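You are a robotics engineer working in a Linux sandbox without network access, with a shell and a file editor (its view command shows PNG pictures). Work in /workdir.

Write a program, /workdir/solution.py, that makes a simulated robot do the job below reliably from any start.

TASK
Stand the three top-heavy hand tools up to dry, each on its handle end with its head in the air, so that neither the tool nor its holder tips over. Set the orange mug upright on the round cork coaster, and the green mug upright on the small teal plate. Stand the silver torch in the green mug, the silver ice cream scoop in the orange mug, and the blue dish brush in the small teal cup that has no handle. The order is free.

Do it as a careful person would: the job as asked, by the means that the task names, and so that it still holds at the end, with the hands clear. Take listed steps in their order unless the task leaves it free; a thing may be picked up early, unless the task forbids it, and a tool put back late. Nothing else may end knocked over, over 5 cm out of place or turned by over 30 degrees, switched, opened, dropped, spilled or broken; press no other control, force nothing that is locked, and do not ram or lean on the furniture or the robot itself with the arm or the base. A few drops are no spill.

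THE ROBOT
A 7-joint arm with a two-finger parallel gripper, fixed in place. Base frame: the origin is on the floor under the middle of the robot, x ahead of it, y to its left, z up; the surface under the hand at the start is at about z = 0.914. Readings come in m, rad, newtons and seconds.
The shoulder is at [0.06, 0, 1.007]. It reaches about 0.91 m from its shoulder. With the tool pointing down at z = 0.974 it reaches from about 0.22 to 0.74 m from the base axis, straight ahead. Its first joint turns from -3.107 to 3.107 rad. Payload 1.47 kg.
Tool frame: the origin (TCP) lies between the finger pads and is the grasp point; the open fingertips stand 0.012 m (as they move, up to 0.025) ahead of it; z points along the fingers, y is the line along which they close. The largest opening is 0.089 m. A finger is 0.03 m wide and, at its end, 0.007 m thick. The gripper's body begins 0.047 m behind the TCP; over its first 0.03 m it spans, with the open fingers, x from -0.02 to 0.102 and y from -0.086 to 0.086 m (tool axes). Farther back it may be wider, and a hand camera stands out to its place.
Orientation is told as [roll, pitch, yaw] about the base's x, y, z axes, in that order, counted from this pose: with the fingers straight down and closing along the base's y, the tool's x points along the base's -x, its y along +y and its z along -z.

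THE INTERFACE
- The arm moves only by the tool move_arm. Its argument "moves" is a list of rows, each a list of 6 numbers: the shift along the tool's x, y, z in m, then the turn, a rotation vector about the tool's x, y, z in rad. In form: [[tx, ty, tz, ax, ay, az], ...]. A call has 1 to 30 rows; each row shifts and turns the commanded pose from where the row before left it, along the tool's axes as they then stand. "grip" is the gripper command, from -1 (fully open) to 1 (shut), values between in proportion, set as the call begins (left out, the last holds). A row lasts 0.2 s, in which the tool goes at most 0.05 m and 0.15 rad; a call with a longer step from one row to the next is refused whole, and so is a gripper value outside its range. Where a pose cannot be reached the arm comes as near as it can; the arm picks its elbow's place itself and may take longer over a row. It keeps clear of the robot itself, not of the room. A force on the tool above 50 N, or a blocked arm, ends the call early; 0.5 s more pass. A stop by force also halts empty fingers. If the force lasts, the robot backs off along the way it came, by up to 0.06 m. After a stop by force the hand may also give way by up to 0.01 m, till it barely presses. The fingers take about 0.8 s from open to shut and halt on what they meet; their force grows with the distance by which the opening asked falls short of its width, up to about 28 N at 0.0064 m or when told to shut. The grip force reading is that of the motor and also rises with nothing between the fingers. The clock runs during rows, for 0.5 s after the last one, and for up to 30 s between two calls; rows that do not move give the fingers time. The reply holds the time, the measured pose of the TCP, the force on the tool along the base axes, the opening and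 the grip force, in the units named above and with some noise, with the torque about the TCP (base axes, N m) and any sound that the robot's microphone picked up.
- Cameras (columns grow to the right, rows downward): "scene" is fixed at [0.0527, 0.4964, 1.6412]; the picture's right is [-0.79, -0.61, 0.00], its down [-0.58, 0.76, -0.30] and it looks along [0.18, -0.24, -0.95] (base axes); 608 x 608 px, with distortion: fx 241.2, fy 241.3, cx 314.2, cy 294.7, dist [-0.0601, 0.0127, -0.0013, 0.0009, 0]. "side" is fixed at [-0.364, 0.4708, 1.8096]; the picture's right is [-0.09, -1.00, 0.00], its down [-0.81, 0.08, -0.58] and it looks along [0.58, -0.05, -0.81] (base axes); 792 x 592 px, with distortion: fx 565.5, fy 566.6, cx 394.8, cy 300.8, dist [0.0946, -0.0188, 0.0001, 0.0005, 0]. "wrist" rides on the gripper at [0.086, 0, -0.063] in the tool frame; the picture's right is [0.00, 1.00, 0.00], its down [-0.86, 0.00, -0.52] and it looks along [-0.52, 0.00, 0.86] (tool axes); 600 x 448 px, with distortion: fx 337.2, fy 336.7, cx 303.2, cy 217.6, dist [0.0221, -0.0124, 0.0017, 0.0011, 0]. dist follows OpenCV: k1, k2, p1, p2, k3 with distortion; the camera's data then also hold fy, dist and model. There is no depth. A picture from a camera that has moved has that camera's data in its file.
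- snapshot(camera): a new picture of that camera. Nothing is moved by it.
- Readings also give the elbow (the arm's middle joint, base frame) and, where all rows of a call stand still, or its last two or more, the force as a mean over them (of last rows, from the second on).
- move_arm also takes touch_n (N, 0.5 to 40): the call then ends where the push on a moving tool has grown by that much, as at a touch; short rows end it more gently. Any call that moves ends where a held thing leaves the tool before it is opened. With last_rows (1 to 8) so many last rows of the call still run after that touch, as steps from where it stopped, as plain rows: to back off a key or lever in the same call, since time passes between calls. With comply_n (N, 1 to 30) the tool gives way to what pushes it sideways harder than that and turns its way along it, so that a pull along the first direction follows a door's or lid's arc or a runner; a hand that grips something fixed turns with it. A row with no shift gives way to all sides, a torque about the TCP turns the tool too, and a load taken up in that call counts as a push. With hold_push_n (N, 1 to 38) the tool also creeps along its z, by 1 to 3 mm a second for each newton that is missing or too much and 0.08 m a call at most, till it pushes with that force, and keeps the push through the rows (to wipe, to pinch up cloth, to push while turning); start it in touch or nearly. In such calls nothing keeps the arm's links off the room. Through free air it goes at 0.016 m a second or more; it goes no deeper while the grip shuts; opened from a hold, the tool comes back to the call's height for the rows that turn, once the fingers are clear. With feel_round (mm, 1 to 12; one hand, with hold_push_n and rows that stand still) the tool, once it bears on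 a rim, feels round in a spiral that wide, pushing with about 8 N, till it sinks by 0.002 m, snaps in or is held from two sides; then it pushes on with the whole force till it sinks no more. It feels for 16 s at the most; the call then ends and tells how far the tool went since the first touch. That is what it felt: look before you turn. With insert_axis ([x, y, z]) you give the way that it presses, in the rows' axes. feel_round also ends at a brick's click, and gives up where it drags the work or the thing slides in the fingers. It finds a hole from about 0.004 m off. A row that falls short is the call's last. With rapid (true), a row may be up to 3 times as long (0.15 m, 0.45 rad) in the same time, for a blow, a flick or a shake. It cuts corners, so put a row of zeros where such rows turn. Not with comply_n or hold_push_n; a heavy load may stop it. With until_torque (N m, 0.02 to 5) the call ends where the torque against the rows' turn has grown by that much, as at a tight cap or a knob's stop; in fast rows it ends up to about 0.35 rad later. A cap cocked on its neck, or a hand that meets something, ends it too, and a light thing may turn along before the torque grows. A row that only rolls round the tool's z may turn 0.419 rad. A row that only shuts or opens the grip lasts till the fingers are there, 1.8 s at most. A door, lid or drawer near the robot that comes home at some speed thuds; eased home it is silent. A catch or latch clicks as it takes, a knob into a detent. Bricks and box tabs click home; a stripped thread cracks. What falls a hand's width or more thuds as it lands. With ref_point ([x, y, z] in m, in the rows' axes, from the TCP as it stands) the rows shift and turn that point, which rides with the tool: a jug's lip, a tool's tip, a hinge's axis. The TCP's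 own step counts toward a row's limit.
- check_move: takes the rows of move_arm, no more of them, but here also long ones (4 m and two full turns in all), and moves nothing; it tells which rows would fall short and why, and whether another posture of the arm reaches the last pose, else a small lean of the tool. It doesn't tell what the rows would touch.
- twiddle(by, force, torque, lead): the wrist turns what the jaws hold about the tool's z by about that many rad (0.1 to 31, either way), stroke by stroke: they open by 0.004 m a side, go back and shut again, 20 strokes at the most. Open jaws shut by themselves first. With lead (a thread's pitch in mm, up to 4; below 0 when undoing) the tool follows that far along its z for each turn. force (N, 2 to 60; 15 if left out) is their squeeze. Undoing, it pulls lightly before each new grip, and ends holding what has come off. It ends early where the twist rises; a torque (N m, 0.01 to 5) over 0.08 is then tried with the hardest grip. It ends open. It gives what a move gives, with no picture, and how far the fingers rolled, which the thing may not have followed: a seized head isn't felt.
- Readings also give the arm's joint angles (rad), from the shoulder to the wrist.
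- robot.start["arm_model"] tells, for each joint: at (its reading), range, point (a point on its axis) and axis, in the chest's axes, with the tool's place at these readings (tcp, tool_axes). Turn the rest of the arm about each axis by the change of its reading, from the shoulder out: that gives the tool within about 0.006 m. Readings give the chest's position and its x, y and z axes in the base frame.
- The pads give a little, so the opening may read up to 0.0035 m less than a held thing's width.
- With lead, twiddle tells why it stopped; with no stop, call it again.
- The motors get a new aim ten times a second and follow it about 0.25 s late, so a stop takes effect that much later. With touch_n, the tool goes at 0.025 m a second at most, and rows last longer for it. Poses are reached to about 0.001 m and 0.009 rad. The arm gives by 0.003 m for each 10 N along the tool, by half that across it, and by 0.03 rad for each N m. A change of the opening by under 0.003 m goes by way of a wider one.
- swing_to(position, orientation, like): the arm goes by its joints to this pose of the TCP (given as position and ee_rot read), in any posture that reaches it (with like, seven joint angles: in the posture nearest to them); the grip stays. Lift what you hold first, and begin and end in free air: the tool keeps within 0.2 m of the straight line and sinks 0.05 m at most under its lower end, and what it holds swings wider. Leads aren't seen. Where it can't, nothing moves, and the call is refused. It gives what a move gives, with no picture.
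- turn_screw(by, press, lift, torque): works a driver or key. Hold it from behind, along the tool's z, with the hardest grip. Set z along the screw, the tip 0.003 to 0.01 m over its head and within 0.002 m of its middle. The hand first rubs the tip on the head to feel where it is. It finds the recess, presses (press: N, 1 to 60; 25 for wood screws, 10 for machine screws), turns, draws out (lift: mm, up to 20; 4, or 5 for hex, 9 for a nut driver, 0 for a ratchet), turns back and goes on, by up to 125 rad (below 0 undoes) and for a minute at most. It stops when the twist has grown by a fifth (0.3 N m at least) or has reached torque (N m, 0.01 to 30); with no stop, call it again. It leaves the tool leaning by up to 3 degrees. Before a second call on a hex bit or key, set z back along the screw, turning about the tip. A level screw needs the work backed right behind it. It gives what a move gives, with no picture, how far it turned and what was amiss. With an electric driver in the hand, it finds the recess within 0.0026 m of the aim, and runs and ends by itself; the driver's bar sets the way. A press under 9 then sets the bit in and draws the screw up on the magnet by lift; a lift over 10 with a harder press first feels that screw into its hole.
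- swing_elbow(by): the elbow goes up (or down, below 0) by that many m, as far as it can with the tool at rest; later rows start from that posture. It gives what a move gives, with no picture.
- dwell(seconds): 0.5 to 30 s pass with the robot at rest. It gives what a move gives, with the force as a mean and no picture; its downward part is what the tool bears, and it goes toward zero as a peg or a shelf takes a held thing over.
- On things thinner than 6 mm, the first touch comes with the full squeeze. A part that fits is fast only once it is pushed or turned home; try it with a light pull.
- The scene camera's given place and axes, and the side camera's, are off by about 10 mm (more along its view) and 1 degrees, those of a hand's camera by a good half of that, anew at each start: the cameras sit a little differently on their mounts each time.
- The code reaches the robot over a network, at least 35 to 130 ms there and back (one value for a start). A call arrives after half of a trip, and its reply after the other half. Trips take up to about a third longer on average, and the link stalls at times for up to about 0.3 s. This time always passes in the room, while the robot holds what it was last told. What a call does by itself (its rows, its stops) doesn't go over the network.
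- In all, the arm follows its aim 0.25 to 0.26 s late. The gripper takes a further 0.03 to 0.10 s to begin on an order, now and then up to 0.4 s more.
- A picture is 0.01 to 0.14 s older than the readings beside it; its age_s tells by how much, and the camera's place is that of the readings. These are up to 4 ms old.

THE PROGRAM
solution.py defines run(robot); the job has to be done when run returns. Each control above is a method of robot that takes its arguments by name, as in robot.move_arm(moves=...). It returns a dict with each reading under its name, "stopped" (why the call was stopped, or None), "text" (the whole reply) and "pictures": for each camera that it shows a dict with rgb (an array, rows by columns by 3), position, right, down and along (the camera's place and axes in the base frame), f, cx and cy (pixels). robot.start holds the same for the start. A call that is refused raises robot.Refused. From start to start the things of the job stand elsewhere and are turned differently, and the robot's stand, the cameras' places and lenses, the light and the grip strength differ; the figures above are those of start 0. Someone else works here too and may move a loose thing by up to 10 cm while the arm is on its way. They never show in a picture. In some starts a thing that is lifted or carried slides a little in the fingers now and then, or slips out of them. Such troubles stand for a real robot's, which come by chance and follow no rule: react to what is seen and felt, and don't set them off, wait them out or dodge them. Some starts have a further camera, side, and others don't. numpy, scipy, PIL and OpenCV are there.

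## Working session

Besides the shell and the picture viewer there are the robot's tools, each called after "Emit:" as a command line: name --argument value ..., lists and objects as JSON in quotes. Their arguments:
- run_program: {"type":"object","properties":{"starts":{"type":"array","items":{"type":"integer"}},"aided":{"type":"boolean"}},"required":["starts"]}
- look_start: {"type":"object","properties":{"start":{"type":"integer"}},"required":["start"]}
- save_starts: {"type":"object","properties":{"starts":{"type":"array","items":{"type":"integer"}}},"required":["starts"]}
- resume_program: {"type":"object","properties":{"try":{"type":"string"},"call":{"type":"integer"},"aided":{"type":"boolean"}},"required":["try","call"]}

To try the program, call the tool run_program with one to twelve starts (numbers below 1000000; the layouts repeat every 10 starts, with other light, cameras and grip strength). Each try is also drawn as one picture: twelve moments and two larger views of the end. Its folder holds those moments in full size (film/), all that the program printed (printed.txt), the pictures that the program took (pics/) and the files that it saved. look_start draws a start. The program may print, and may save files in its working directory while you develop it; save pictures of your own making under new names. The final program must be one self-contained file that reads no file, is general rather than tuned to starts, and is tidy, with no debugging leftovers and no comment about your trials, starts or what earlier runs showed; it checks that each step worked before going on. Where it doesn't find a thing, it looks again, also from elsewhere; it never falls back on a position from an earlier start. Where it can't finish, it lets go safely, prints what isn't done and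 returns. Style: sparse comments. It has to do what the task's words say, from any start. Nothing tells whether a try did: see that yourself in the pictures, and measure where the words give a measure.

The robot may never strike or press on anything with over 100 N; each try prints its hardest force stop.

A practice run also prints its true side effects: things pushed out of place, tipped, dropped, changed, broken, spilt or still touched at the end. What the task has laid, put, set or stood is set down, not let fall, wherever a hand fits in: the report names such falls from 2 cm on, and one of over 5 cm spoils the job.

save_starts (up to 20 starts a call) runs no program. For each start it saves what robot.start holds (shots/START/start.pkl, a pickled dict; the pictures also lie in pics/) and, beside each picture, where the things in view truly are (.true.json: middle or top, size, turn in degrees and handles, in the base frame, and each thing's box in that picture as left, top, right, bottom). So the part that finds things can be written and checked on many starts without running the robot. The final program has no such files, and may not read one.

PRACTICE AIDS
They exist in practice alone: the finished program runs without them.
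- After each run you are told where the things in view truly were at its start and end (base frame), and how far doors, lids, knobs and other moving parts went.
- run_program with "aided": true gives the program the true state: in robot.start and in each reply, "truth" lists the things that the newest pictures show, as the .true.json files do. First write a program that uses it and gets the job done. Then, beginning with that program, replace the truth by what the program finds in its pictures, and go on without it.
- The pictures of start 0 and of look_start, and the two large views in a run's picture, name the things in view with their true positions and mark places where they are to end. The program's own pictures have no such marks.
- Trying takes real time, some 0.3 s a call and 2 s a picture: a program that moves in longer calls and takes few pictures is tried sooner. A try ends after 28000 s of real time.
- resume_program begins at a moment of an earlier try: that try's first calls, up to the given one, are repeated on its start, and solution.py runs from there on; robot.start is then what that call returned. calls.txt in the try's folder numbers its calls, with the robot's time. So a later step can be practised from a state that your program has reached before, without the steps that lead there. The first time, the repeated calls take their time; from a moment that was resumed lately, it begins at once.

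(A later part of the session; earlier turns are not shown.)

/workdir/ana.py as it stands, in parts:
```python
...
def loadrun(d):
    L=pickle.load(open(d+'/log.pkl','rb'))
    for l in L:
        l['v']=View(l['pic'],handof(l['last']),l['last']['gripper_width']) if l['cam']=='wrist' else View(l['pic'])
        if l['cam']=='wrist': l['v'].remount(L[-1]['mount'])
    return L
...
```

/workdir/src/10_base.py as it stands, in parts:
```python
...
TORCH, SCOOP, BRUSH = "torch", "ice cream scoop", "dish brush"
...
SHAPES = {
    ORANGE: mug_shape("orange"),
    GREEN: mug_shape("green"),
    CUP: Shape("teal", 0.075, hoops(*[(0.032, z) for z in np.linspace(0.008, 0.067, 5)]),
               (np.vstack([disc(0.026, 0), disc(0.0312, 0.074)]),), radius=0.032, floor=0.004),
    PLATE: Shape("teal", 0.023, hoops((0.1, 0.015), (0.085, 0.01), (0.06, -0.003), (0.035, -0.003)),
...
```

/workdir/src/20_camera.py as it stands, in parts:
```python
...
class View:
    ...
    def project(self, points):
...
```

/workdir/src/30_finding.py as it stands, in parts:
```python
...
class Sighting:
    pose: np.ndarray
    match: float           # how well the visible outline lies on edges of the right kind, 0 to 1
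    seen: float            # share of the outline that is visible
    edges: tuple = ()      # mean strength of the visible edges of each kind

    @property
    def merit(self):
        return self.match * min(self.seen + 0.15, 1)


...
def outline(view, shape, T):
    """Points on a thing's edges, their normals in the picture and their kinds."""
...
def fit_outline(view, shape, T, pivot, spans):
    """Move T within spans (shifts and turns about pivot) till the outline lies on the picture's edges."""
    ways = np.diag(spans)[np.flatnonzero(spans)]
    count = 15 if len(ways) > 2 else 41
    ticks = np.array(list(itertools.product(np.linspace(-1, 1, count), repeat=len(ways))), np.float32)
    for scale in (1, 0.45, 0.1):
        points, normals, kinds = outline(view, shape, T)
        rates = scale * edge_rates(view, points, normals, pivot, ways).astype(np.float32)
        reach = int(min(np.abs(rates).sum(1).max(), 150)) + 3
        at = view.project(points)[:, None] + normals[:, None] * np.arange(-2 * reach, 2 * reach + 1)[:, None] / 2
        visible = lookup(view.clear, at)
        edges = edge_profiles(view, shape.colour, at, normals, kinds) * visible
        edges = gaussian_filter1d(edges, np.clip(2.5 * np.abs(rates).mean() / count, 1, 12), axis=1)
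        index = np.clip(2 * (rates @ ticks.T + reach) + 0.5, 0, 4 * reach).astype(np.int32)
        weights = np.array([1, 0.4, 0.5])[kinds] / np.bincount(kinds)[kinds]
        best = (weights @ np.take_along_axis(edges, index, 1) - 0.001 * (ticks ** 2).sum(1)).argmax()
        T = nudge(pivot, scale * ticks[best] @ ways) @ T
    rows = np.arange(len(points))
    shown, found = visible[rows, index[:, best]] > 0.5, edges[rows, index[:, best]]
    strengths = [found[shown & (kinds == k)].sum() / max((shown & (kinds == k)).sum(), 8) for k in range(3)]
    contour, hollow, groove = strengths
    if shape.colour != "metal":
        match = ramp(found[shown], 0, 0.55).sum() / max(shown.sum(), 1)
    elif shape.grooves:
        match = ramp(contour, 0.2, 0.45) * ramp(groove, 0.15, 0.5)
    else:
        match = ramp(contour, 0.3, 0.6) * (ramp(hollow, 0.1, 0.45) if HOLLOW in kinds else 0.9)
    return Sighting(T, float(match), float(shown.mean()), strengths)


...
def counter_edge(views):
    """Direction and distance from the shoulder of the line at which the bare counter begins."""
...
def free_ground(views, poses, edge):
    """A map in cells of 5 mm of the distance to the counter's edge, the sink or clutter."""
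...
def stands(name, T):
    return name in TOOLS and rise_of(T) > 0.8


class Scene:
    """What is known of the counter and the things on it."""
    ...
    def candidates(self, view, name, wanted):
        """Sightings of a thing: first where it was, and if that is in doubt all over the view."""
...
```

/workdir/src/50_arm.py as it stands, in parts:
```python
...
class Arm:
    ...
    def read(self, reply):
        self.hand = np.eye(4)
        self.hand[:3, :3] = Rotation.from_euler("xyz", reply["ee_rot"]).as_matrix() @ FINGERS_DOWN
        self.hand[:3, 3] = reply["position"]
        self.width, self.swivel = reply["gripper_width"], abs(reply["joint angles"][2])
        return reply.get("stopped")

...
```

```bash
cd /workdir; cat src/40_plan.py src/50_arm.py
```

```text
# ---------------------------------------------------------------- planning

NEVER, DETOUR = 1000.0, 40.0
TURNS = (0, 0.3, -0.3, 0.6, -0.6, 0.9, -0.9, 1.2, -1.2)
STATIONS = {TORCH: (0.143,), SCOOP: (0.122, 0.112), BRUSH: (0.137, 0.1)}
LEAN = 0.4


@functools.lru_cache(None)
def hand_spheres(width):
    half, tip = width / 2, fingertip(width)
    finger = np.vstack([beads((x, half + 0.0035, tip - 0.004, 0.004), (x, half + 0.0035, tip - 0.018, 0.004),
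                              (x, half + 0.007, tip - 0.024, 0.007), (x, half + 0.007, tip - 0.04, 0.007), step=0.012)
                        for x in (-0.011, 0, 0.011)]
                       + [beads((0, half + 0.012, tip - 0.052, 0.017), (0, half + 0.024, tip - 0.075, 0.02),
                                (0, 0.018, -0.105, 0.039), step=0.03)])
    camera = beads((0.086, 0, -0.066, 0.023), (0.075, 0, -0.095, 0.014), (0.04, 0, -0.135, 0.014), step=0.03)
    flange = beads((0, 0, -0.14, 0.046), (0, 0, -0.26, 0.05), step=0.04)
    return np.vstack([finger, finger * [1, -1, 1, 1], camera, flange])


def forearm(poses):
    """Wrist points for these poses, and the centres of spheres that cover wrist and forearm."""
    z = poses[:, :3, 2]
    behind = poses[:, :3, 3] - 0.247 * z
    offset = unit(np.cross(z, np.cross(UP, behind - SHOULDER)))
    wrist = behind - 0.076 * offset
    reach = np.clip(np.linalg.norm(wrist - SHOULDER, axis=1, keepdims=True), 0.1, 0.648)
    out = unit(wrist - SHOULDER)
    along = (reach ** 2 + 0.298 ** 2 - 0.351 ** 2) / (2 * reach)
    elbow = SHOULDER + along * out + np.sqrt(np.maximum(0.298 ** 2 - along ** 2, 0)) * unit(UP - out * out[:, 2:])
    aside = 0.04 * np.cross(z, offset)
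    return wrist, np.stack([wrist + aside, wrist - aside] + [wrist + k * (elbow - wrist) for k in (0.2, 0.4, 0.6)], 1)


def cylindrical(T):
    """Azimuth, radius and height of the hand, its turn away from the azimuth, and its tilt."""
    p = T[:3, 3]
    return np.array([azimuth(p), radius(p), p[2], wrap(heading_of(T) - azimuth(p)), tilt_of(T)])


def strain(poses):
    """Cost of coming near the limits of the arm."""
    wrist = forearm(poses)[0] - SHOULDER
    reach, out = np.linalg.norm(wrist, axis=1), np.hypot(wrist[:, 0], wrist[:, 1])
    turn, tilt = np.abs([cylindrical(T)[3:] for T in poses]).max(0)
    if reach.max() > 0.642 or reach.min() < 0.2 or out.min() < 0.07 or turn > 3.03 or tilt > 1.6:
        return NEVER
    return 3 * (ramp(reach.max(), 0.61, 0.642) + ramp(reach.min(), 0.28, 0.2) + ramp(out.min(), 0.14, 0.07))


def placed(poses, spheres):
    return spheres[:, :3] @ poses[:, :3, :3].transpose(0, 2, 1) + poses[:, None, :3, 3]


def with_forearm(poses, spheres):
    return np.concatenate([placed(poses, spheres), forearm(poses)[1]], 1), np.r_[spheres[:, 3], np.full(5, 0.052)]


class Obstacles:
    """Everything on the counter as spheres; the clutter's extent is only a guess, so it costs but never forbids."""

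    def __init__(self, scene, *leaving_out, extra=NOTHING):
        filler = np.zeros((4, 4))
        firm = np.vstack([spheres_of(without(scene.poses, *leaving_out)), extra, filler])
        soft = np.vstack([scene.clutter, filler])
        self.firm, self.soft = ((cKDTree(s[:, :3]), np.r_[s[:, 3], 0]) for s in (firm, soft))
        self.footprints, self.room = cKDTree(firm[:, :2]), scene.room

    @staticmethod
    def gaps(kind, centres, radii):
        tree, sizes = kind
        distance, index = tree.query(centres, 3, distance_upper_bound=0.12)
        return np.minimum((distance - sizes[index]).min(-1), 0.2) - radii

    def risk(self, poses, spheres, arm=True):
        """Cost of bringing spheres near to things when their frame, the hand's if arm, goes through poses."""
        poses = np.array(poses)
        centres, radii = with_forearm(poses, spheres) if arm else (placed(poses, spheres), spheres[:, 3])
        gaps = self.gaps(self.firm, centres, radii)
        if arm:
            gaps = np.minimum(gaps, np.where(radii > 0.025, centres[..., 2] - radii - TOP, 1))
        cost = 6 * ramp(gaps, np.clip(1.5 * radii, 0.012, 0.04), 0).max() ** 2 + NEVER * (gaps.min() < 0.001)
        return cost + 3 * ramp(self.gaps(self.soft, centres, radii).min(), 0.04, -0.02) + (strain(poses) if arm else 0)

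    def lifts(self, poses, spheres, margins):
        """By how much each pose of the hand must rise to keep its margin."""
        centres, radii = with_forearm(poses, spheres)
        lifts = np.maximum(TOP + 0.02 - (centres[..., 2] - radii).min(1), 0)
        tight = np.arange(len(poses))
        for _ in range(14):
            gaps = self.gaps(self.firm, centres[tight] + lifts[tight, None, None] * UP, radii).min(1)
            tight = tight[gaps < margins[tight]]
            lifts[tight] += 0.018
        return lifts

    def harm(self, poses, cargo):
        """How bad a fall would be from each pose: from high up, on other things or off the counter."""
        if not len(cargo):
            return np.zeros(len(poses))
        centres = placed(np.array(poses), cargo)
        height = np.maximum((centres[..., 2] - cargo[:, 3]).min(1) - TOP, 0)
        aside = self.footprints.query(centres[:, ::3, :2])[0].min(1)
        return (15 * height + 2 * ramp(aside, 0.04 + 0.3 * height, 0.01)
                + 12 * ramp(self.room(centres.mean(1)), 0.09 + 0.5 * height, 0) ** 2)


def between(a, b, count):
    return [shifted(a, k * (b - a)[:3, 3]) for k in np.linspace(0, 1, count)]


@dataclass
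class Grasp:
    hand: np.ndarray
    width: float           # between the pads when held
    opening: float
    hover: float           # height over the grasp from which the thing is seen last
    cost: float


def mug_grasps(T):
    """Mugs are pinched by the rim at one side."""
    for side, turn, (tilt, cost) in itertools.product((1, -1), TURNS, ((0.7, 0), (0.4, 1), (0.95, 1))):
        heading = azimuth(T[:3, 3]) + turn
        p = T[:3, 3] + 0.087 * UP + side * 0.036 * toward(heading + np.pi / 2) - 0.003 * toward(heading)
        yield Grasp(hand_pose(p, heading, tilt), 0.012, 0.036, 0.07, cost + 2 * abs(turn))


def tool_grasps(name, T):
    """Tools are taken by the head or just under it; other holds only serve to move them to a free place."""
    own = SHAPES[name].spheres
    stations = [(x, 1.5 * i) for i, x in enumerate(STATIONS[name])] + [(x, DETOUR - 50 * x) for x in (0.08, 0.05, 0.02)]
    ways = ((0, -0.15, 0), (0, 0.05, 1), (0.13, -0.15, 2), (-0.13, -0.15, 2), (0, 0.25, 3),
            (0, 0.6, DETOUR), (np.pi, -0.1, DETOUR), (np.pi, 0.25, DETOUR), (np.pi, 0.6, DETOUR))
    for (x, price), (turn, tilt, cost), spare, depth in itertools.product(stations, ways, (0.022, 0.016, 0.01),
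                                                                          (0.008, 0.016)):
        section = own[np.abs(own[:, 0] - x) < 0.011]
        p, width = carry(T, np.r_[x, section[:, 1:3].mean(0)]), 2 * section[:, 3].max()
        p[2] = max(p[2] + depth, TOP + 0.03) + 0.007 * abs(tilt)
        cost = min(cost + price, DETOUR + 0.1 * (cost + price)) + 100 * (0.022 - spare) + 400 * (depth - 0.008)
        yield Grasp(hand_pose(p, yaw_of(T) + turn, tilt), width, width + spare, 0.11, cost)


def squared_up(name, T, hand):
    """The thing's pose in the hand once the pads have centred it."""
    if name in MUGS:
        grip = np.linalg.inv(hand) @ T
        grip[1, 3] = np.sign(grip[1, 3]) * 0.034
        return grip
    turn = wrap(2 * (heading_of(hand) - yaw_of(T))) / 2
    grip = np.linalg.inv(hand) @ nudge(frame(hand[:3, 3]), np.r_[0, 0, 0, 0, 0, turn]) @ T
    centres = carry(grip, SHAPES[name].spheres[:, :3])
    grip[1, 3] -= centres[np.linalg.norm(centres, axis=1).argmin(), 1]
    return grip


@dataclass
class Landing:
    """Poses of the thing: over its place, touching down and at rest."""
    over: np.ndarray
    down: np.ndarray
    rest: np.ndarray
    cost: float


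def posed(grip, axis, p, heading, elevation):
    """The held thing with its origin at p and its axis raised to elevation, the hand facing along heading."""
    x, _, z = grip[:3, :3] @ axis
    T = hand_pose(np.zeros(3), heading, elevation - np.arctan2(-z, x)) @ grip
    T[:3, 3] = p
    return T


def landing(name, grip, base, turn):
    holder = SHAPES[GOAL[name]]
    p = base[:3, 3] + holder.floor * UP
    heading = azimuth(p) + turn
    if name in MUGS:
        down = posed(grip, UP, p, heading, np.pi / 2)
        return Landing(shifted(down, 0.035 * UP), down, down, 2 * abs(turn))
    own = SHAPES[name].spheres
    shaft = unit(own[np.abs(own[:, 0] - 0.085).argmin(), :3])
    foot = p - 0.36 * holder.radius * toward(heading) + 0.003 * UP
    down, rest = (posed(grip, shaft, foot, heading, np.pi / 2 - lean) for lean in (LEAN - 0.14, LEAN))
    return Landing(shifted(down, (holder.height + 0.02) * down[:3, :3] @ shaft), down, rest, 4 * abs(turn))


def way_out(name, hand, T):
    """Where the open hand goes to leave a thing at T: off a leaning tool's side, else straight up."""
    return shifted(hand, 0.07 * (frame(T[:3, 3], yaw_of(T), rise_of(T))[:3, 2] if stands(name, T) else UP))


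def cheapest_landing(options, name, grip, opening, everything, others):
    best = None
    for option in sorted(options, key=lambda option: option.cost):
        if best and option.cost >= best.cost:
            break
        over, down, rest = (T @ np.linalg.inv(grip) for T in (option.over, option.down, option.rest))
        hands = [over, down] + between(rest, way_out(name, rest, option.rest), 3)
        option.cost += (everything.risk(hands, hand_spheres(opening))
                        + others.risk([option.over, option.down, option.rest], SHAPES[name].spheres, False))
        if not best or option.cost < best.cost:
            best = option
    return best


def best_landing(name, grip, opening, scene):
    options = [landing(name, grip, scene.poses[GOAL[name]], turn) for turn in TURNS]
    return cheapest_landing(options, name, grip, opening, Obstacles(scene, name), Obstacles(scene, name, GOAL[name]))


def best_parking(name, grip, opening, scene, near):
    """A free place on the counter near by, with a tool's head pointing away from the robot."""
    obstacles = Obstacles(scene, name)
    spots = plane_grid(near, 0.36, 0.03, TOP).reshape(-1, 3)
    free = np.minimum(scene.room(spots), obstacles.footprints.query(spots[:, :2])[0])
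    costs = 20 * ramp(free, 0.15, 0.02) ** 2 + 10 * (np.linalg.norm((spots - near)[:, :2], axis=1) + ramp(radius(spots.T), 0.55, 0.9))
    options = []
    for k, turn in itertools.product(costs.argsort()[:20], (0, 0.8, -0.8, 1.6, -1.6, 2.4, -2.4)):
        p, heading = spots[k], azimuth(spots[k]) + turn
        if name in TOOLS:
            T = posed(grip, toward(0), p, heading, 0 if grip[0, 0] > 0 else np.pi)
            T = resting(name, p, yaw_of(T), roll_of(T))
            cost = abs(wrap(yaw_of(T) - azimuth(p)))
        else:
            T, cost = posed(grip, UP, p, heading, np.pi / 2), 3 * abs(turn)
        options.append(Landing(shifted(T, 0.035 * UP), T, T, costs[k] + cost))
    return cheapest_landing(options, name, grip, opening, obstacles, obstacles)


def best_grasp(name, scene, shunned=()):
    """The grasp that is safest to take and to set down from, with the landing that goes with it."""
    T = scene.poses[name]
    obstacles = Obstacles(scene, name, extra=carry_spheres(T, HANDLE) if name in MUGS else NOTHING)
    best = None
    for option in sorted(mug_grasps(T) if name in MUGS else tool_grasps(name, T), key=lambda option: option.cost):
        if best and option.cost >= best[0].cost:
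            break
        direct = option.cost < DETOUR - 5
        way = between(option.hand, shifted(option.hand, option.hover * UP), 6)
        option.cost += obstacles.risk(way, hand_spheres(option.opening))
        option.cost += 4 * sum(np.less(distance(option.hand, hand), (0.008, 0.08)).all() for hand in shunned)
        end = None
        if direct and option.cost < (best[0].cost if best else NEVER):
            end = best_landing(name, squared_up(name, T, option.hand), option.opening, scene)
            option.cost += min(end.cost, DETOUR)
        if not best or option.cost < best[0].cost:
            best = option, end
    return best


def best_order(todo, scene):
    """The order of the steps in which they hinder each other least, mugs first where it is all the same."""
    rests = {}

    @functools.lru_cache(None)
    def finish(left):
        options, then = [], copy.copy(scene)
        for name in left:
            if GOAL[name] not in left:
                then.poses = {**scene.poses, **{n: rests[n] for n in todo if n not in left}}
                grasp, end = best_grasp(name, then)
                rests[name] = (end or landing(name, np.eye(4), then.poses[GOAL[name]], 0)).rest
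                cost, order = finish(tuple(n for n in left if n != name))
                early = name in TOOLS and any(n in MUGS for n in left)
                options.append((cost + grasp.cost + early, [name] + order))
        return min(options, default=(0, []))

    return finish(tuple(todo))[1]


def track(a, b, bends):
    """Cylindrical poses from a to b, bent aside by two amounts; the hand turns while it is least tilted."""
    d, r = b - a, (a[1] + b[1]) / 2
    along = np.array([d[0] * r, d[1]])
    length = max(np.linalg.norm(along) + 1.5 * np.abs(bends).max(), abs(d[2]), *np.abs([d[0] + d[3], d[4]]) / 2)
    s = np.linspace(0, 1, int(length / 0.028) + 3)
    early, late = ramp(s, 0, 0.65), ramp(s, 0.35, 1)
    turn, tilt = (early, late) if d[4] > 0.5 else (late, early) if d[4] < -0.5 else (s, s)
    points = a + d * np.c_[s, s, s, turn, tilt]
    points[:, :2] += np.outer(np.interp(s, np.linspace(0, 1, 4), [0, *bends, 0]), unit(along[::-1] * [1, -1]) / [r, 1])
    return points


def best_route(start, goal, spheres, cargo, obstacles):
    """A way round the shoulder that keeps clear of everything; what is carried stays low over free counter."""
    a, b = cylindrical(start), cylindrical(goal)
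    best = 2 * NEVER, None
    for bends in sorted(itertools.product((0, 0.05, -0.05, 0.1, -0.1, 0.17, -0.17), repeat=2), key=np.linalg.norm):
        points = track(a, b, bends)
        points[:, 2] = min(a[2], b[2]) if len(cargo) else np.maximum(points[:, 2], TOP + 0.13)
        ground = np.r_[0, np.cumsum(np.linalg.norm(np.diff(points * [a[1], 1, 0, 0.1, 0.1], axis=0), axis=1))]
        if 6 * ground[-1] >= best[0]:
            continue
        poses = np.array([hand_pose(polar(*c[:3]), c[0] + c[3], c[4]) for c in points])
        margins = np.minimum(0.01 + 0.3 * np.minimum(ground, ground[-1] - ground), 0.028 if len(cargo) else 0.045)
        heights = points[:, 2] + obstacles.lifts(poses, spheres, margins)
        heights[[0, -1]] = np.maximum(heights[[0, -1]], (a[2], b[2]))
        poses[:, 2, 3] = (heights - 1.2 * np.abs(ground - ground[:, None])).max(1)
        way = np.array([start, *poses, goal])
        steps = np.maximum(np.linalg.norm(np.diff(way[:, :3, 3], axis=0), axis=1), np.diff(ground, prepend=0, append=0))
        cost = 6 * steps @ (1 + obstacles.harm(way[1:], cargo)) + obstacles.risk(way[2:], spheres)
        if cost < best[0]:
            best = cost, list(way[1:])
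    return best


# ---------------------------------------------------------------- the arm

class Trouble(Exception):
    """A step did not go as planned."""


class Arm:
    def __init__(self, robot):
        self.robot = robot
        self.read(robot.start)

    def read(self, reply):
        self.hand = np.eye(4)
        self.hand[:3, :3] = Rotation.from_euler("xyz", reply["ee_rot"]).as_matrix() @ FINGERS_DOWN
        self.hand[:3, 3] = reply["position"]
        self.width, self.swivel = reply["gripper_width"], abs(reply["joint angles"][2])
        return reply.get("stopped")

    def glide(self, poses, pace=0.04, **options):
        """Pass through the poses; returns why the arm was stopped, if it was."""
        rows, here = [], self.hand
        for pose in poses:
            if pose is not poses[-1] and np.allclose(pose, here, atol=0.002):
                continue
            step = np.linalg.inv(here) @ pose
            shift, turn = step[:3, 3], Rotation.from_matrix(step[:3, :3]).as_rotvec()
            n = int(max(np.linalg.norm(shift) / pace, np.linalg.norm(turn) / (3.3 * pace))) + 1
            rows += [np.r_[Rotation.from_rotvec(-turn * i / n).apply(shift / n), turn / n].tolist() for i in range(n)]
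            here = pose
        rows.append([0.0] * 6)
        for i in range(0, len(rows), 30):
            if stop := self.read(self.robot.move_arm(moves=rows[i:i + 30], **options)):
                return stop
        return None

    def feel(self, poses, force):
        """Move slowly till a touch; returns whether there was one."""
        return bool(self.glide(poses, touch_n=force))

    def open_to(self, width):
        self.read(self.robot.move_arm(moves=[[0.0] * 6], grip=float(np.clip(1 - 2 * width / WIDEST, -1, 1))))

    def raise_elbow(self):
        if 0.45 < self.swivel < 1.4:
            self.read(self.robot.swing_elbow(by=0.15))

    def unfold(self, angle):
        """Take up a posture with the elbow high and the camera on the far side of the hand."""
        self.read(self.robot.swing_to(position=polar(angle, 0.34, 1.23).tolist(),
                                      orientation=[0, 0.6, float(wrap(angle - np.pi))],
                                      like=[float(angle), -0.5, 0, 2, 0, 1.2, 0]))
```

```bash
cd /workdir; cat src/60_job.py; cat hooks.py; cat dev.py; cat ana.py; cat t11.py; cat t12.py
```

```text
# ---------------------------------------------------------------- the job

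ATTEMPTS = 7


def overview(p):
    """A hand pose from which the camera has p a little above the middle of its picture."""
    tilt = np.clip(0.54 + 1.3 * (radius(p) - 0.5), 0.15, 1.0)
    hand = hand_pose(np.zeros(3), azimuth(p), tilt)
    return shifted(hand, np.r_[p[:2], (TOP + p[2]) / 2 + 0.03] - carry(hand, np.array([-0.08, 0, 0.26])))


class Job:
    def __init__(self, robot):
        self.robot, self.arm, self.scene = robot, Arm(robot), Scene()
        self.mount, self.facing, self.view = np.zeros(6), None, None
        self.held = self.grip = self.grasp = None
        self.attempts, self.shunned = dict.fromkeys(SHAPES, 0), []

    # ---- seeing

    def look(self):
        """Take a picture, and see in it how a held tool now sits in the fingers."""
        hand = self.arm.hand
        self.view = View(self.robot.snapshot(camera="wrist")["pictures"]["wrist"], hand, self.arm.width)
        self.view.remount(self.mount)
        if self.held in TOOLS and self.grasp.cost < DETOUR:
            sighting = in_hand(self.view, self.held, hand @ self.grip)
            if sighting.match > 0.45:
                self.grip = np.linalg.inv(hand) @ sighting.pose
        if self.held:
            self.view = self.view.behind(solids({self.held: hand @ self.grip}), 12)
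        return self.view

    def visit(self, *stops):
        views = []
        for angle, r, turn, tilt in stops:
            self.travel(hand_pose(polar(angle, r, 1.23), angle + turn, tilt))
            views.append(self.look())
        return views

    def tour(self, skew=0.0, done=()):
        """Pictures of the whole counter, but for the directions in done."""
        near = [a for a in self.facing + skew + np.array([-0.85, -0.3, 0.3, 0.85]) if all(abs(a - b) > 0.2 for b in done)]
        return self.visit(*[(a, 0.36, 0.3 * (-1) ** i, 0.45) for i, a in enumerate(near)],
                          *[(self.facing + skew + a, 0.53, 0, 0.8) for a in (0.8, 0.25, -0.35)])

    def survey(self):
        """Learn how the camera sits on its mount, where the counter is and what stands on it."""
        start = np.clip(azimuth(self.arm.hand[:3, 3]), -1.0, 1.0)
        self.arm.unfold(start)
        self.arm.open_to(0)
        views = self.visit((start - 0.3, 0.36, 0.5, 0.45), (start + 0.3, 0.36, -0.5, 0.45))
        self.mount = calibrate(views)
        self.facing = counter_edge(views)[0]
        views += self.tour(done=(start - 0.3, start + 0.3))
        self.mount = calibrate(views)
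        for name in VESSELS + (COASTER, PLATE) + TOOLS:
            self.scene.spot(views, name, LIKELY)
        edge = counter_edge(views)
        self.facing = edge[0]
        self.scene.clutter = standing_clutter(views, self.scene.poses, edge)
        self.scene.ground = free_ground(views, self.scene.poses, edge)

    def shown(self, name, hand):
        """The share of a thing that a picture like the last would show from this pose of the hand."""
        shape = SHAPES[name]
        marks = shape.spheres[:, :3] if name in TOOLS else disc(shape.radius + 0.01, shape.height)
        return self.view.shows(carry(self.view.hand @ np.linalg.inv(hand) @ self.scene.poses[name], marks)[None]).mean()

    def viewpoints(self, name, base):
        """Poses near base from which the thing can be seen, best first."""
        angle, r, z, turn, tilt = cylindrical(base)
        obstacles, options = Obstacles(self.scene, self.held), []
        for back, aside, up in itertools.product((0, 0.06, 0.12, 0.18), (0, 0.06, -0.06, 0.12, -0.12), (0, 0.04, 0.09)):
            hand = hand_pose(polar(angle + aside / r, r - back, z + up), angle + aside / r + turn, tilt)
            options.append((12 * (1 - self.shown(name, hand)) + 4 * (back + abs(aside)) + 10 * up
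                            + obstacles.risk([hand], self.spheres()) + obstacles.harm([hand], self.cargo())[0], hand))
        return [hand for cost, hand in sorted(options, key=lambda option: option[0]) if cost < NEVER]

    def seek(self, name, base):
        """Look for a thing about where it was, from several places if need be."""
        tried = []
        for hand in self.viewpoints(name, base):
            if len(tried) < 4 and all(distance(hand, other)[0] > 0.11 for other in tried):
                tried.append(hand)
                self.travel(hand)
                if self.scene.take_in(self.look(), name, self.held):
                    return True
        return False

    def find(self, name):
        """Find a thing with the hand empty: where it was, else anywhere on the counter."""
        if name in self.scene.poses and self.seek(name, overview(middle_of(name, self.scene.poses[name]))):
            return
        self.scene.lost.add(name)
        self.arm.open_to(0)
        if not self.scene.spot(self.tour(0.25 * np.sin(2 * self.attempts[name] + 1)), name, LIKELY):
            raise Trouble(f"the {name} is not to be seen")

    # ---- moving

    def cargo(self):
        return carry_spheres(self.grip, SHAPES[self.held].spheres) if self.held else NOTHING

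    def spheres(self):
        return np.vstack([hand_spheres(round(self.arm.width, 3)), self.cargo()])

    def holding(self):
        return 0.3 * self.grasp.width < self.arm.width < self.grasp.width + 0.009

    def check_hold(self):
        if self.held and not self.holding():
            raise Trouble(f"the {self.held} slipped out")

    def move(self, poses, pace):
        stop = self.arm.glide(poses, pace)
        self.check_hold()
        off, turned = distance(self.arm.hand, poses[-1])
        if stop or off > 0.015 or turned > 0.08:
            raise Trouble(stop or "the arm fell short of its pose")

    def travel(self, goal):
        self.arm.raise_elbow()
        cost, poses = best_route(self.arm.hand, goal, self.spheres(), self.cargo(), Obstacles(self.scene, self.held))
        if cost >= NEVER:
            raise Trouble("there is no free way")
        self.move(poses, 0.03 if self.held else 0.045)

    # ---- handling

    def approach(self, name):
        """Come to hover over the thing; returns the grasp as seen from there."""
        poses = self.scene.poses
        for _ in range(4):
            grasp, _ = best_grasp(name, self.scene, self.shunned)
            if grasp.cost >= NEVER:
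                raise Trouble(f"there is no room to take the {name}")
            before = dict(poses)
            self.arm.open_to(grasp.opening)
            self.travel(shifted(grasp.hand, grasp.hover * UP))
            if not self.scene.take_in(self.look(), name):
                if self.shown(name, self.arm.hand) < 0.6:
                    return grasp
                self.find(name)
            elif all(apart(middle_of(n, T), middle_of(n, poses[n])) < 0.012 for n, T in before.items()):
                if name in MUGS:
                    poses[name][:3, :3] = before[name][:3, :3]
                if distance(before[name], poses[name])[1] < 0.1:
                    return replace(grasp, hand=poses[name] @ np.linalg.inv(before[name]) @ grasp.hand)
        raise Trouble(f"the {name} is not where it seemed")

    def pick(self, name):
        self.grasp = grasp = self.approach(name)
        self.shunned.append(grasp.hand)
        self.move([shifted(grasp.hand, z * UP) for z in (grasp.hover - 0.01, 0.055)], 0.03)
        self.arm.feel([grasp.hand], 4)
        if distance(self.arm.hand, grasp.hand)[0] > 0.007:
            raise Trouble(f"the fingers met something on their way to the {name}")
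        self.arm.open_to(0)
        if not self.holding():
            self.arm.open_to(grasp.opening)
            raise Trouble(f"the fingers missed the {name}")
        self.shunned.pop()
        self.held, self.grip = name, squared_up(name, self.scene.poses[name], self.arm.hand)
        self.move([shifted(self.arm.hand, 0.035 * UP)], 0.015)
        self.look()

    def hand_for(self, T):
        return T @ np.linalg.inv(self.grip)

    def landing(self):
        if self.held in TOOLS and GOAL[self.held] in MUGS and not self.scene.done(GOAL[self.held]):
            raise Trouble(f"the {GOAL[self.held]} is off its place")
        end = best_landing(self.held, self.grip, self.grasp.opening, self.scene)
        if end.cost >= NEVER or self.grasp.cost > DETOUR - 5:
            raise Trouble(f"the {self.held} needs another hold")
        return end

    def deliver(self, name):
        for _ in range(3):
            if not self.seek(GOAL[name], self.hand_for(self.landing().over)):
                self.scene.lost.add(GOAL[name])
                raise Trouble(f"the {GOAL[name]} is not to be seen")
            self.travel(self.hand_for(self.landing().over))
            if name in TOOLS:
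                self.look()
            if self.set_down(self.landing(), 0.018):
                return
        raise Trouble(f"the {name} does not go down to its place")

    def park(self):
        near = middle_of(self.held, self.arm.hand @ self.grip)
        end = best_parking(self.held, self.grip, self.grasp.opening, self.scene, near)
        self.travel(self.hand_for(end.over))
        if not self.set_down(end, 0.04):
            raise Trouble(f"the {self.held} does not reach the counter")

    def set_down(self, end, highest):
        """Lower the held thing till it bears, and let go if that is at the right height."""
        over, down = self.hand_for(end.over), self.hand_for(end.down)
        self.move([over], 0.02)
        touched = self.arm.feel([down, shifted(down, -0.012 * UP)], 2.5)
        high = self.arm.hand[2, 3] - down[2, 3]
        self.check_hold()
        if not touched or not -0.011 < high < highest:
            self.move([over], 0.02)
            return False
        if distance(end.down, end.rest)[1] > 0.01:
            self.arm.feel([self.hand_for(shifted(end.rest, high * UP))], 2.5)
        self.let_go(end.rest)
        return True

    def let_go(self, T):
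        name, self.held = self.held, None
        self.scene.poses[name] = T
        self.scene.lost.add(name)
        self.arm.open_to(self.grasp.opening)
        self.move([way_out(name, self.arm.hand, T)], 0.02)
        self.look()

    def recover(self):
        """End with the hand empty and clear of the counter."""
        for last in (False, False, True):
            try:
                if self.held and not self.holding():
                    T = self.arm.hand @ self.grip
                    self.scene.poses[self.held] = resting(self.held, middle_of(self.held, T), yaw_of(T))
                    self.scene.lost.add(self.held)
                    self.held = None
                elif self.held and not last:
                    self.park()
                elif self.held:
                    self.arm.feel([shifted(self.arm.hand, (TOP - self.arm.hand[2, 3]) * UP)], 3)
                    self.let_go(self.arm.hand @ self.grip)
                if self.arm.hand[2, 3] < TOP + 0.15:
                    self.move([shifted(self.arm.hand, (TOP + 0.16 - self.arm.hand[2, 3]) * UP)], 0.02)
                self.look()
                return
            except (Trouble, self.robot.Refused) as trouble:
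                print(f"While making the hand free: {trouble}")

    # ---- the whole

    def transfer(self, name):
        if self.arm.swivel > 1.0:
            self.travel(hand_pose(polar(self.facing, 0.34, 1.23), self.facing, 0.6))
            self.arm.unfold(self.facing)
        self.find(name)
        if not self.scene.done(name):
            self.pick(name)
            self.deliver(name)
            self.find(name)

    def next_step(self, checked):
        """What to do next and with which thing; None once all is in place and seen so, or past helping."""
        scene, hopeful = self.scene, [name for name in SHAPES if self.attempts[name] < ATTEMPTS]
        for name in hopeful:
            if name in scene.lost:
                return self.find, name
        todo = [name for name in GOAL if name in hopeful and not scene.done(name) and GOAL[name] not in scene.lost]
        todo = [name for name in todo if GOAL[name] not in MUGS or GOAL[name] in todo or scene.done(GOAL[name])]
        if todo:
            return self.transfer, best_order(todo, scene)[0]
        return next(((self.find, name) for name in VESSELS + TOOLS if name in hopeful and name not in checked), None)

    def work(self):
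        self.survey()
        checked = set()
        while step := self.next_step(checked):
            act, name = step
            checked = checked | {name} if act == self.find else set()
            self.attempts[name] += act == self.transfer
            try:
                act(name)
            except (Trouble, self.robot.Refused) as trouble:
                print(f"Trying again: {trouble}")
                self.attempts[name] += 3 * (act == self.find)
                self.recover()
        for name in GOAL:
            if not self.scene.done(name):
                print(f"Not done: the {name} is not at its place, the {GOAL[name]}.")


def run(robot):
    Job(robot).work()


# ---------------------------------------------------------------- development log (not in the final program)
import pickle, sys, time, traceback
np.set_printoptions(precision=3, suppress=True, linewidth=200)
_F = open("log.txt", "w")
_LOG = []
def _P(*a): print(*a, file=_F, flush=True)
def _stack():
    return ">".join(f.name for f in traceback.extract_stack()[:-2] if hasattr(Job, f.name) and f.name not in ("work", "look"))
class _Spy:
    def __init__(s, robot):
        s.r, s.start, s.Refused, s.last, s.n, s.job = robot, robot.start, robot.Refused, robot.start, 0, None
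    def __getattr__(s, name):
        def call(**k):
            s.n += 1
            r = getattr(s.r, name)(**k)
            if name == "snapshot":
                j = s.job
                _LOG.append(dict(tag=_stack(), cam=k["camera"], pic=r["pictures"][k["camera"]], truth=r.get("truth"), n=s.n,
                                 last={a: b for a, b in s.last.items() if a not in ("pictures",)},
                                 poses={a: b.copy() for a, b in j.poses.items()}, held=j.held, grip=j.grip, mount=j.mount, standing=set(j.standing)))
                _P(s.n, "pic", len(_LOG) - 1, _stack())
            elif "position" in r:
                s.last = r
                _P(s.n, r["clock"], name, _stack(), len(k.get("moves", ())), {a: round(b, 2) for a, b in k.items() if a in ("grip", "touch_n")}, r["position"], "w", r["gripper_width"], "F", r["contact_force"],
                   "el", r["elbow"][2], "J", [round(a, 1) for a in r["joint angles"]], *(["STOP", r["stopped"]] if r["stopped"] else []),
                   *[f"!! {a}: {b}" for a, b in r.items() if "reach" in a or "sound" in a or "heard" in a or "micro" in a])
            return r
        return call
Job.note = lambda self, *w: _P("NOTE", *w)
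_spot = Job.spot
def _spot2(self, views, name):
    s = _spot(self, views, name)
    if s.merit > 0.3: _P("   spot", name, f"{s.match:.2f} {s.seen:.2f}", middle_of(name, s.pose), f"{np.degrees(yaw_of(s.pose)):.0f}")
    return s
Job.spot = _spot2
_init = Trouble.__init__
def _tinit(self, *a):
    _P("TROUBLE", *a, _stack()); Exception.__init__(self, *a)
Trouble.__init__ = _tinit
def run(robot):
    spy = _Spy(robot); t = time.time()
    try:
        spy.job = Job(spy); spy.job.work()
    except Exception:
        _P(traceback.format_exc()); print(traceback.format_exc()[-500:])
    finally:
        _P("END", time.time() - t, spy.job.mount, spy.job.edge, {a: b[:3, 3] for a, b in spy.job.poses.items()})
        pickle.dump(_LOG, open("log.pkl", "wb"))
import glob, pickle, types, sys, time, numpy as np, cv2
from mont import mont
def build(extra=''):
    return ''.join(open(f).read() for f in sorted(glob.glob('/workdir/src/*.py')))
S=types.ModuleType('S'); sys.modules['S']=S; exec(compile(build(),'S','exec'),S.__dict__)
def handof(last):
    T=np.eye(4); T[:3,:3]=S.Rotation.from_euler('xyz',last['ee_rot']).as_matrix()@S.FINGERS_DOWN; T[:3,3]=last['position']; return T
def load(d,e=None):
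    L=pickle.load(open(d+'/log.pkl','rb'))
    for l in L:
        l['v']=S.View(l['pic'],handof(l['last']),l['last']['gripper_width']) if l['cam']=='wrist' else S.View(l['pic'])
        if l['cam']=='wrist' and e is not None: l['v'].remount(e)
    return L
NM={'cork coaster':S.COASTER,'side plate':S.PLATE,'torch':S.TORCH,'dish brush':S.BRUSH,'ice cream scoop':S.SCOOP,'brush cup':S.CUP}
def truth(T):
    out={}; m=0
    for t in T:
        if t['name']=='brush cup' and 'top' in t: out[S.CUP]=S.frame(np.r_[t['top'][:2],t['top'][2]-0.004]); continue
        if 'centre' not in t or 'size' not in t: continue
        c=np.array(t['centre']); y=np.radians(t['yaw']); h=S.toward(y)
        if t['name']=='mug':
            out[S.MUGS[m]]=S.frame(np.r_[(c-0.0188*h)[:2],t['foot_top_z'][0]],y); m+=1
        elif t['name'] in NM and t['name']!='brush cup':
            n=NM[t['name']]
            if n in S.TOOLS:
                z,r=S.SHAPES[n].rest; out[n]=S.frame(np.r_[(c-h*t['size'][0]/2)[:2],t['foot_top_z'][0]+z],y,r)
            else: out[n]=S.frame(np.r_[c[:2],t['foot_top_z'][0]])
    return out
from dev import *
from S import *
import re
np.set_printoptions(precision=3,suppress=True,linewidth=200)
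def loadrun(d):
    L=pickle.load(open(d+'/log.pkl','rb'))
    for l in L:
        l['v']=View(l['pic'],handof(l['last']),l['last']['gripper_width']) if l['cam']=='wrist' else View(l['pic'])
        if l['cam']=='wrist': l['v'].remount(L[-1]['mount'])
    return L
def raw(l,poses):
    """truth entries by my names"""
    out={}
    for t in l['truth'] or []:
        if 'centre' not in t or 'size' not in t: continue
        if t['name']=='mug':
            c=[n for n in MUGS if n in poses]
            if not c: continue
            n=min(c,key=lambda n:apart(poses[n][:3,3],t['centre']))
        elif t['name'] in NM: n=NM[t['name']]
        else: continue
        out[n]=t
    return out
CEN={TORCH:(0.0835,0,0),SCOOP:(0.095,0,-0.003),BRUSH:(0.085,0,0.006),ORANGE:(0.0188,0,0.0475),GREEN:(0.0188,0,0.0475),CUP:(0,0,0.0375),PLATE:(0,0,0.012),COASTER:(0,0,0.0035)}
def report(d):
    L=loadrun(d); print('==',d); last={}
    for i,l in enumerate(L):
        P=dict(l['poses'])
        if l['held']: P[l['held']]=l['v'].hand@l['grip']
        R=raw(l,P)
        for n,t in R.items():
            if n==l['held']:
                T=P[n]; H=l['v'].hand; e=H[:3,:3].T@(t['centre']-carry(T,np.array(CEN[n])))*1000
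                tl=np.degrees(np.arccos(T[2,2]))
                if np.linalg.norm(e)>6 or abs(t['tilt']-tl)>4.5: print(f'  {i} {l["tag"][9:]} held {n[:6]} err(hand)',e.round(),'tilt',t['tilt'],round(tl),'w',l['v'].width)
                last.pop(n,None)
            else:
                if n in last and (np.linalg.norm(np.subtract(t['centre'],last[n]['centre']))>0.004 or abs(t['tilt']-last[n]['tilt'])>3):
                    print(f'  {i} {l["tag"]} MOVED {n[:6]}',np.subtract(t['centre'],last[n]['centre']),'yaw',t['yaw']-last[n]['yaw'],'tilt',t['tilt'],'since',last[n]['i'])
                last[n]=dict(t,i=i)
    for s in open(d+'/log.txt'):
        if s.startswith('TROUBLE') or '!!' in s or 'Traceback' in s: print('  ',s.strip()[-130:])
    print('   touch',re.findall(r'NOTE touch (.*)',open(d+'/log.txt').read()),'min elbow',min(map(float,re.findall(r' el (\S+)',open(d+'/log.txt').read()))))
    print('   end',{n[:5]:(t['tilt'] if n not in MUGS else (t['tilt'],round(apart(np.array(t['centre'])-0.0188*toward(np.radians(t['yaw'])),last[GOAL[n]]['centre'])*1000))) for n,t in last.items() if n not in (PLATE,COASTER)})
if __name__=='__main__':
    for a in sys.argv[1:]:
        for d in sorted(glob.glob(f'runs/{a}*')): report(d)
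# offline: run Scene.candidates on recorded pictures for tools, compare with truth
from ana import *
import collections
R=collections.defaultdict(list)
for d in sorted(glob.glob('runs/00[567]*'))[int(sys.argv[1])::2]:
    L=loadrun(d); views=[l['v'] for l in L[:10] if l['tag']=='survey']; P0=L[len(views)]['poses']
    ground=free_ground(views,P0,counter_edge(views))
    for i,l in enumerate(L):
        if l['held'] or not('find>seek' in l['tag'] or l['tag'].endswith('approach') or l['tag']=='recover'): continue
        if d.endswith('t7') and i>66 or d.endswith('12') and i>46 or i%2 and not l['standing'] and 'find' not in l['tag']: continue
        sc=Scene(); sc.ground=ground; sc.poses=dict(L[min(i+1,len(L)-1)]['poses']); sc.lost=set()
        tr=raw(l,sc.poses)
        for n in TOOLS:
            old=sc.poses.pop(n)
            c=list(sc.candidates(l['v'],n,True)); sc.poses[n]=old
            for kind in (0,1):
                cc=[s for s in c if stands(n,s.pose)==kind]
                ok=lambda s: n in tr and np.linalg.norm(carry(s.pose,np.array(CEN[n]))-tr[n]['centre'])<0.015 and (kind or n==TORCH or abs(wrap(yaw_of(s.pose)-np.radians(tr[n]['yaw'])))<0.3)
                good=max([s for s in cc if ok(s)],key=lambda s:s.merit,default=None); bad=max([s for s in cc if not ok(s)],key=lambda s:s.merit,default=None)
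                present=n in tr and (tr[n]['centre'][2]>0.97)==kind
                vis=l['v'].shows(np.array([[tr[n]['centre']]]))[0,0] if present else 0
                f=lambda s:(round(s.merit,2),round(s.seen,2),np.round(s.edges,2).tolist(),round(roll_of(s.pose),1)) if s else None
                R[n,kind].append((d[-2:]+'/'+str(i),present,vis,f(good),f(bad),tr[n]['tilt'] if present else None,apart(tr[n]['centre'],l['v'].middle()) if present else 9))
pickle.dump(dict(R),open(f'R{sys.argv[1]}.pkl','wb'))
import pickle,numpy as np
A,B=[pickle.load(open(f'R{i}.pkl','rb')) for i in (0,1)]
for k in A:
    r=A[k]+B[k]; pos=[x for x in r if x[1] and x[2]>.5 and x[6]<0.13]
    g=np.array([x[3][0] if x[3] else 0 for x in pos]); b=np.array([x[4][0] if x[4] else 0 for x in r])
    print(k,len(pos),'true pct',np.percentile(g,[0,10,25,50]).round(2),'false',len(b),np.percentile(b,[90,97,100]).round(2))
    for x in sorted(pos,key=lambda x:x[3][0] if x[3] else 0)[:4]: print('    low',x[0],x[3],x[5])
    for x in sorted([x for x in r if x[4] and (not x[3] or x[4][0]>x[3][0])],key=lambda x:-x[4][0])[:4]: print('    bad',x[0],x[4],x[1],x[3] and x[3][0])
```

```bash
cd /workdir; python - <<'E'
import re
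p='src/30_finding.py'; s=open(p).read()
s=s.replace("""        points, normals, kinds = outline(view, shape, T)
        rates = scale *""","""        points, normals, kinds = outline(view, shape, T)
        if not len(points):
            return Sighting(T, 0.0, 0.0)
        rates = scale *""")
s=s.replace("    edges: tuple = ()      # mean","    edges: tuple = (0, 0, 0)  # mean")
open(p,'w').write(s)
E
export OMP_NUM_THREADS=1; time (python t11.py 0 & python t11.py 1; wait); python t12.py
```

```text
('torch', 0) 35 true pct [0.38 0.53 0.76 0.9 ] false 229 [0.02 0.09 0.24]
    low t4/26 (np.float32(0.38), 0.74, [0.48, 0.0, 0.3], np.float64(0.0)) 0
    low t5/32 (np.float32(0.39), 1.0, [0.42, 0.0, 0.31], np.float64(0.0)) 0
    low 10/55 (np.float32(0.42), 1.0, [0.41, 0.0, 0.32], np.float64(0.0)) 0
    low 10/60 (np.float32(0.43), 1.0, [0.37, 0.0, 0.36], np.float64(0.0)) 36
    bad t8/24 (np.float32(0.22), 0.62, [0.38, 0.0, 0.29], np.float64(0.0)) True 0.19
    bad 13/35 (np.float32(0.19), 0.55, [0.38, 0.0, 0.28], np.float64(0.0)) True None
    bad t3/35 (np.float32(0.1), 0.6, [0.36, 0.0, 0.22], np.float64(0.0)) True None
    bad 11/60 (np.float32(0.09), 1.0, [0.29, 0.0, 0.27], np.float64(0.0)) False None
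('torch', 1) 12 true pct [0.55 0.57 0.66 0.88] false 229 [0.   0.01 0.11]
    low t3/51 (0.55, 1.37, [0.34, 0.51, 0.75], np.float64(0.0)) 61
    low t7/28 (0.56, 1.34, [0.34, 0.57, 0.77], np.float64(0.0)) 60
    low t9/42 (0.66, 1.37, [0.37, 0.44, 0.73], np.float64(-0.0)) 60
    low t8/49 (0.66, 1.36, [0.37, 0.56, 0.71], np.float64(0.0)) 60
    bad t3/35 (0.11, 0.13, [0.37, 0.0, 0.34], np.float64(-0.0)) False None
    bad 13/8 (0.1, 0.15, [0.41, 0.0, 0.29], np.float64(0.0)) False None
    bad t5/43 (0.08, 0.2, [0.33, 0.0, 0.31], np.float64(-0.0)) True 0.0
    bad t6/45 (0.04, 0.29, [0.46, 0.51, 0.18], np.float64(-0.0)) True 0.0
('ice cream scoop', 0) 35 true pct [0.59 0.73 0.8  0.86] false 229 [0.48 0.59 0.73]
    low t5/34 (np.float32(0.59), 1.0, [0.48, 0.46, 0.0], np.float64(-0.0)) 0
    low 11/53 (np.float32(0.7), 1.0, [0.51, 0.55, 0.0], np.float64(-0.0)) 0
    low t3/35 (np.float32(0.71), 0.96, [0.51, 0.5, 0.0], np.float64(-0.0)) 0
    low t1/42 (np.float32(0.73), 0.94, [0.52, 0.58, 0.0], np.float64(-0.0)) 0
    bad 13/18 (np.float32(0.63), 0.64, [0.54, 0.59, 0.0], np.float64(0.0)) True None
    bad t5/33 (np.float32(0.6), 0.89, [0.5, 0.0, 0.0], np.float64(3.1)) True 0.5
    bad t3/16 (np.float32(0.59), 0.44, [0.62, 0.54, 0.0], np.float64(0.0)) True 0.39
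    bad t4/35 (np.float32(0.59), 0.78, [0.51, 0.0, 0.0], np.float64(3.1)) False None
('ice cream scoop', 1) 11 true pct [0.   0.53 0.54 0.58] false 229 [0.13 0.36 0.58]
    low 13/46 None 103
    low t9/51 (0.53, 1.07, [0.48, 0.0, 0.0], np.float64(3.1)) 54
    low t3/42 (0.54, 1.12, [0.48, 0.0, 0.0], np.float64(3.1)) 54
    low t2/40 (0.54, 1.09, [0.48, 0.0, 0.0], np.float64(3.1)) 53
    bad 13/34 (0.58, 0.63, [0.55, 0.0, 0.0], np.float64(-0.0)) False None
    bad t3/51 (0.56, 0.5, [0.59, 0.0, 0.0], np.float64(-0.0)) True 0.44
    bad t2/41 (0.45, 0.53, [0.52, 0.0, 0.0], np.float64(0.0)) True 0.0
    bad t1/25 (0.37, 0.28, [0.58, 0.0, 0.0], np.float64(-0.0)) False None
('dish brush', 0) 41 true pct [0.74 0.82 0.91 0.95] false 229 [0.55 0.66 0.73]
    low t7/38 (np.float64(0.74), 1.0, [0.75, 0.0, 0.0], np.float64(0.0)) 0
    low 11/43 (np.float64(0.79), 1.0, [0.76, 0.0, 0.0], np.float64(-0.0)) 0
    low 11/38 (np.float64(0.8), 1.0, [0.6, 0.0, 0.0], np.float64(3.1)) 174
    low t1/18 (np.float64(0.82), 1.0, [0.79, 0.0, 0.0], np.float64(0.0)) 0
    bad t4/15 (np.float64(0.47), 0.5, [0.57, 0.0, 0.0], np.float64(1.5)) True 0.46
    bad t9/17 (np.float64(0.38), 0.69, [0.37, 0.0, 0.0], np.float64(3.1)) True None
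    bad t6/52 (np.float64(0.38), 0.74, [0.33, 0.0, 0.0], np.float64(-1.4)) False None
    bad t7/60 (np.float64(0.33), 0.26, [0.7, 0.0, 0.0], np.float64(0.0)) False None
('dish brush', 1) 12 true pct [0.68 0.85 0.88 0.92] false 229 [0.01 0.07 0.46]
    low t8/40 (0.68, 1.23, [0.54, 0.0, 0.0], np.float64(-3.1)) 59
    low 13/33 (0.85, 1.22, [0.69, 0.0, 0.0], np.float64(-0.0)) 59
    low t3/33 (0.86, 1.2, [0.67, 0.0, 0.0], np.float64(-3.1)) 58
    low t4/52 (0.88, 1.19, [0.75, 0.0, 0.0], np.float64(0.0)) 58
    bad t4/18 (0.06, 0.46, [0.05, 0.0, 0.0], np.float64(0.0)) False None
    bad t5/24 (0.05, 1.21, [0.04, 0.0, 0.0], np.float64(3.1)) False None
    bad 11/10 (0.05, 0.02, [0.03999999910593033, 0.0, 0.0], np.float64(-0.0)) False None
    bad 13/25 (0.04, 0.52, [0.03, 0.0, 0.0], np.float64(0.0)) False None
real	8m20.355s
user	13m45.114s
sys	0m33.459s
```

```bash
cd /workdir; cat mont.py; ls runs; cat > t13.py <<'E'
from ana import *
def draw(v,n,T,img,col):
    p,_,k=outline(v,SHAPES[n],T)
    for u in v.project(p): cv2.circle(img,tuple(np.int32(u)),1,col,-1)
out=[]
for tag,i,kind in (('start4',35,0),('start13',34,1),('start3',51,1),('start9',51,1),('start3',42,1),('start2',41,1)):
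    d=[x for x in sorted(glob.glob('runs/00[567]*')) if x.endswith(tag)][-1]
    L=loadrun(d); views=[l['v'] for l in L[:10] if l['tag']=='survey']; P0=L[len(views)]['poses']
    sc=Scene(); sc.ground=free_ground(views,P0,counter_edge(views)); sc.poses=dict(L[min(i+1,len(L)-1)]['poses']); sc.lost=set(); sc.poses.pop(SCOOP)
    c=[s for s in sc.candidates(L[i]['v'],SCOOP,True) if stands(SCOOP,s.pose)==kind]
    s=max(c,key=lambda s:s.merit); img=L[i]['v'].rgb.copy(); draw(L[i]['v'],SCOOP,s.pose,img,(255,0,0)); out.append(img)
    print(d,i,s.merit,s.edges,[(round(s.merit,2),np.round(s.edges,2).tolist()) for s in sorted(c,key=lambda s:-s.edges[1])[:2]])
from PIL import Image
Image.fromarray(np.vstack([np.hstack(out[:3]),np.hstack(out[3:])])).save('v/a.png')
E
python t13.py
```

```text
import cv2, numpy as np
def mont(ims,name,cols=4,w=480,bgr=False):
    ims=[np.ascontiguousarray(a if a.ndim==3 else np.dstack([a]*3)) for a in ims]
    h=int(w*ims[0].shape[0]/ims[0].shape[1])
    ims=[cv2.resize(a,(w,h),interpolation=cv2.INTER_AREA if a.shape[1]>w else cv2.INTER_CUBIC) for a in ims]
    while len(ims)%cols: ims.append(ims[0]*0)
    m=np.vstack([np.hstack(ims[r:r+cols]) for r in range(0,len(ims),cols)])
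    cv2.imwrite(name,m if bgr else m[...,::-1])
002_start0
003_start0
003_start1
003_start2
003_start3
003_start4
003_start5
003_start6
003_start7
003_start8
003_start9
004_start0
005_start1
006_start2
006_start3
006_start4
006_start5
007_start10
007_start11
007_start12
007_start13
007_start6
007_start7
007_start8
007_start9
008_start12
runs/006_start4 35 0.58795685 [np.float64(0.5109482241159198), np.float64(0.0), np.float64(0.0)] [(np.float32(0.35), [0.44, 0.44, 0.0]), (np.float32(0.08), [0.38, 0.25, 0.0])]
runs/007_start13 34 0.5822868984848208 [np.float64(0.547781658929711), np.float64(0.0), np.float64(0.0)] [(0.0, [0.04, 0.15, 0.0]), (0.0, [0.06, 0.11, 0.0])]
runs/006_start3 51 0.5643214358901408 [np.float64(0.5893956081487901), np.float64(0.0), np.float64(0.0)] [(0.44, [0.46, 0.58, 0.0]), (0.1, [0.38, 0.32, 0.0])]
runs/007_start9 51 0.5282795469815795 [np.float64(0.47609318232719317), np.float64(0.0), np.float64(0.0)] [(0.53, [0.46, 0.66, 0.0]), (0.0, [0.1, 0.4, 0.0])]
runs/006_start3 42 0.5381332096003516 [np.float64(0.4793777365334505), np.float64(0.0), np.float64(0.0)] [(0.43, [0.43, 0.63, 0.0]), (0.0, [0.12, 0.25, 0.0])]
runs/006_start2 41 0.4465570807384169 [np.float64(0.5190900540419361), np.float64(0.0), np.float64(0.0)] [(0.0, [0.08, 0.44, 0.0]), (0.0, [0.12, 0.11, 0.0])]
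```

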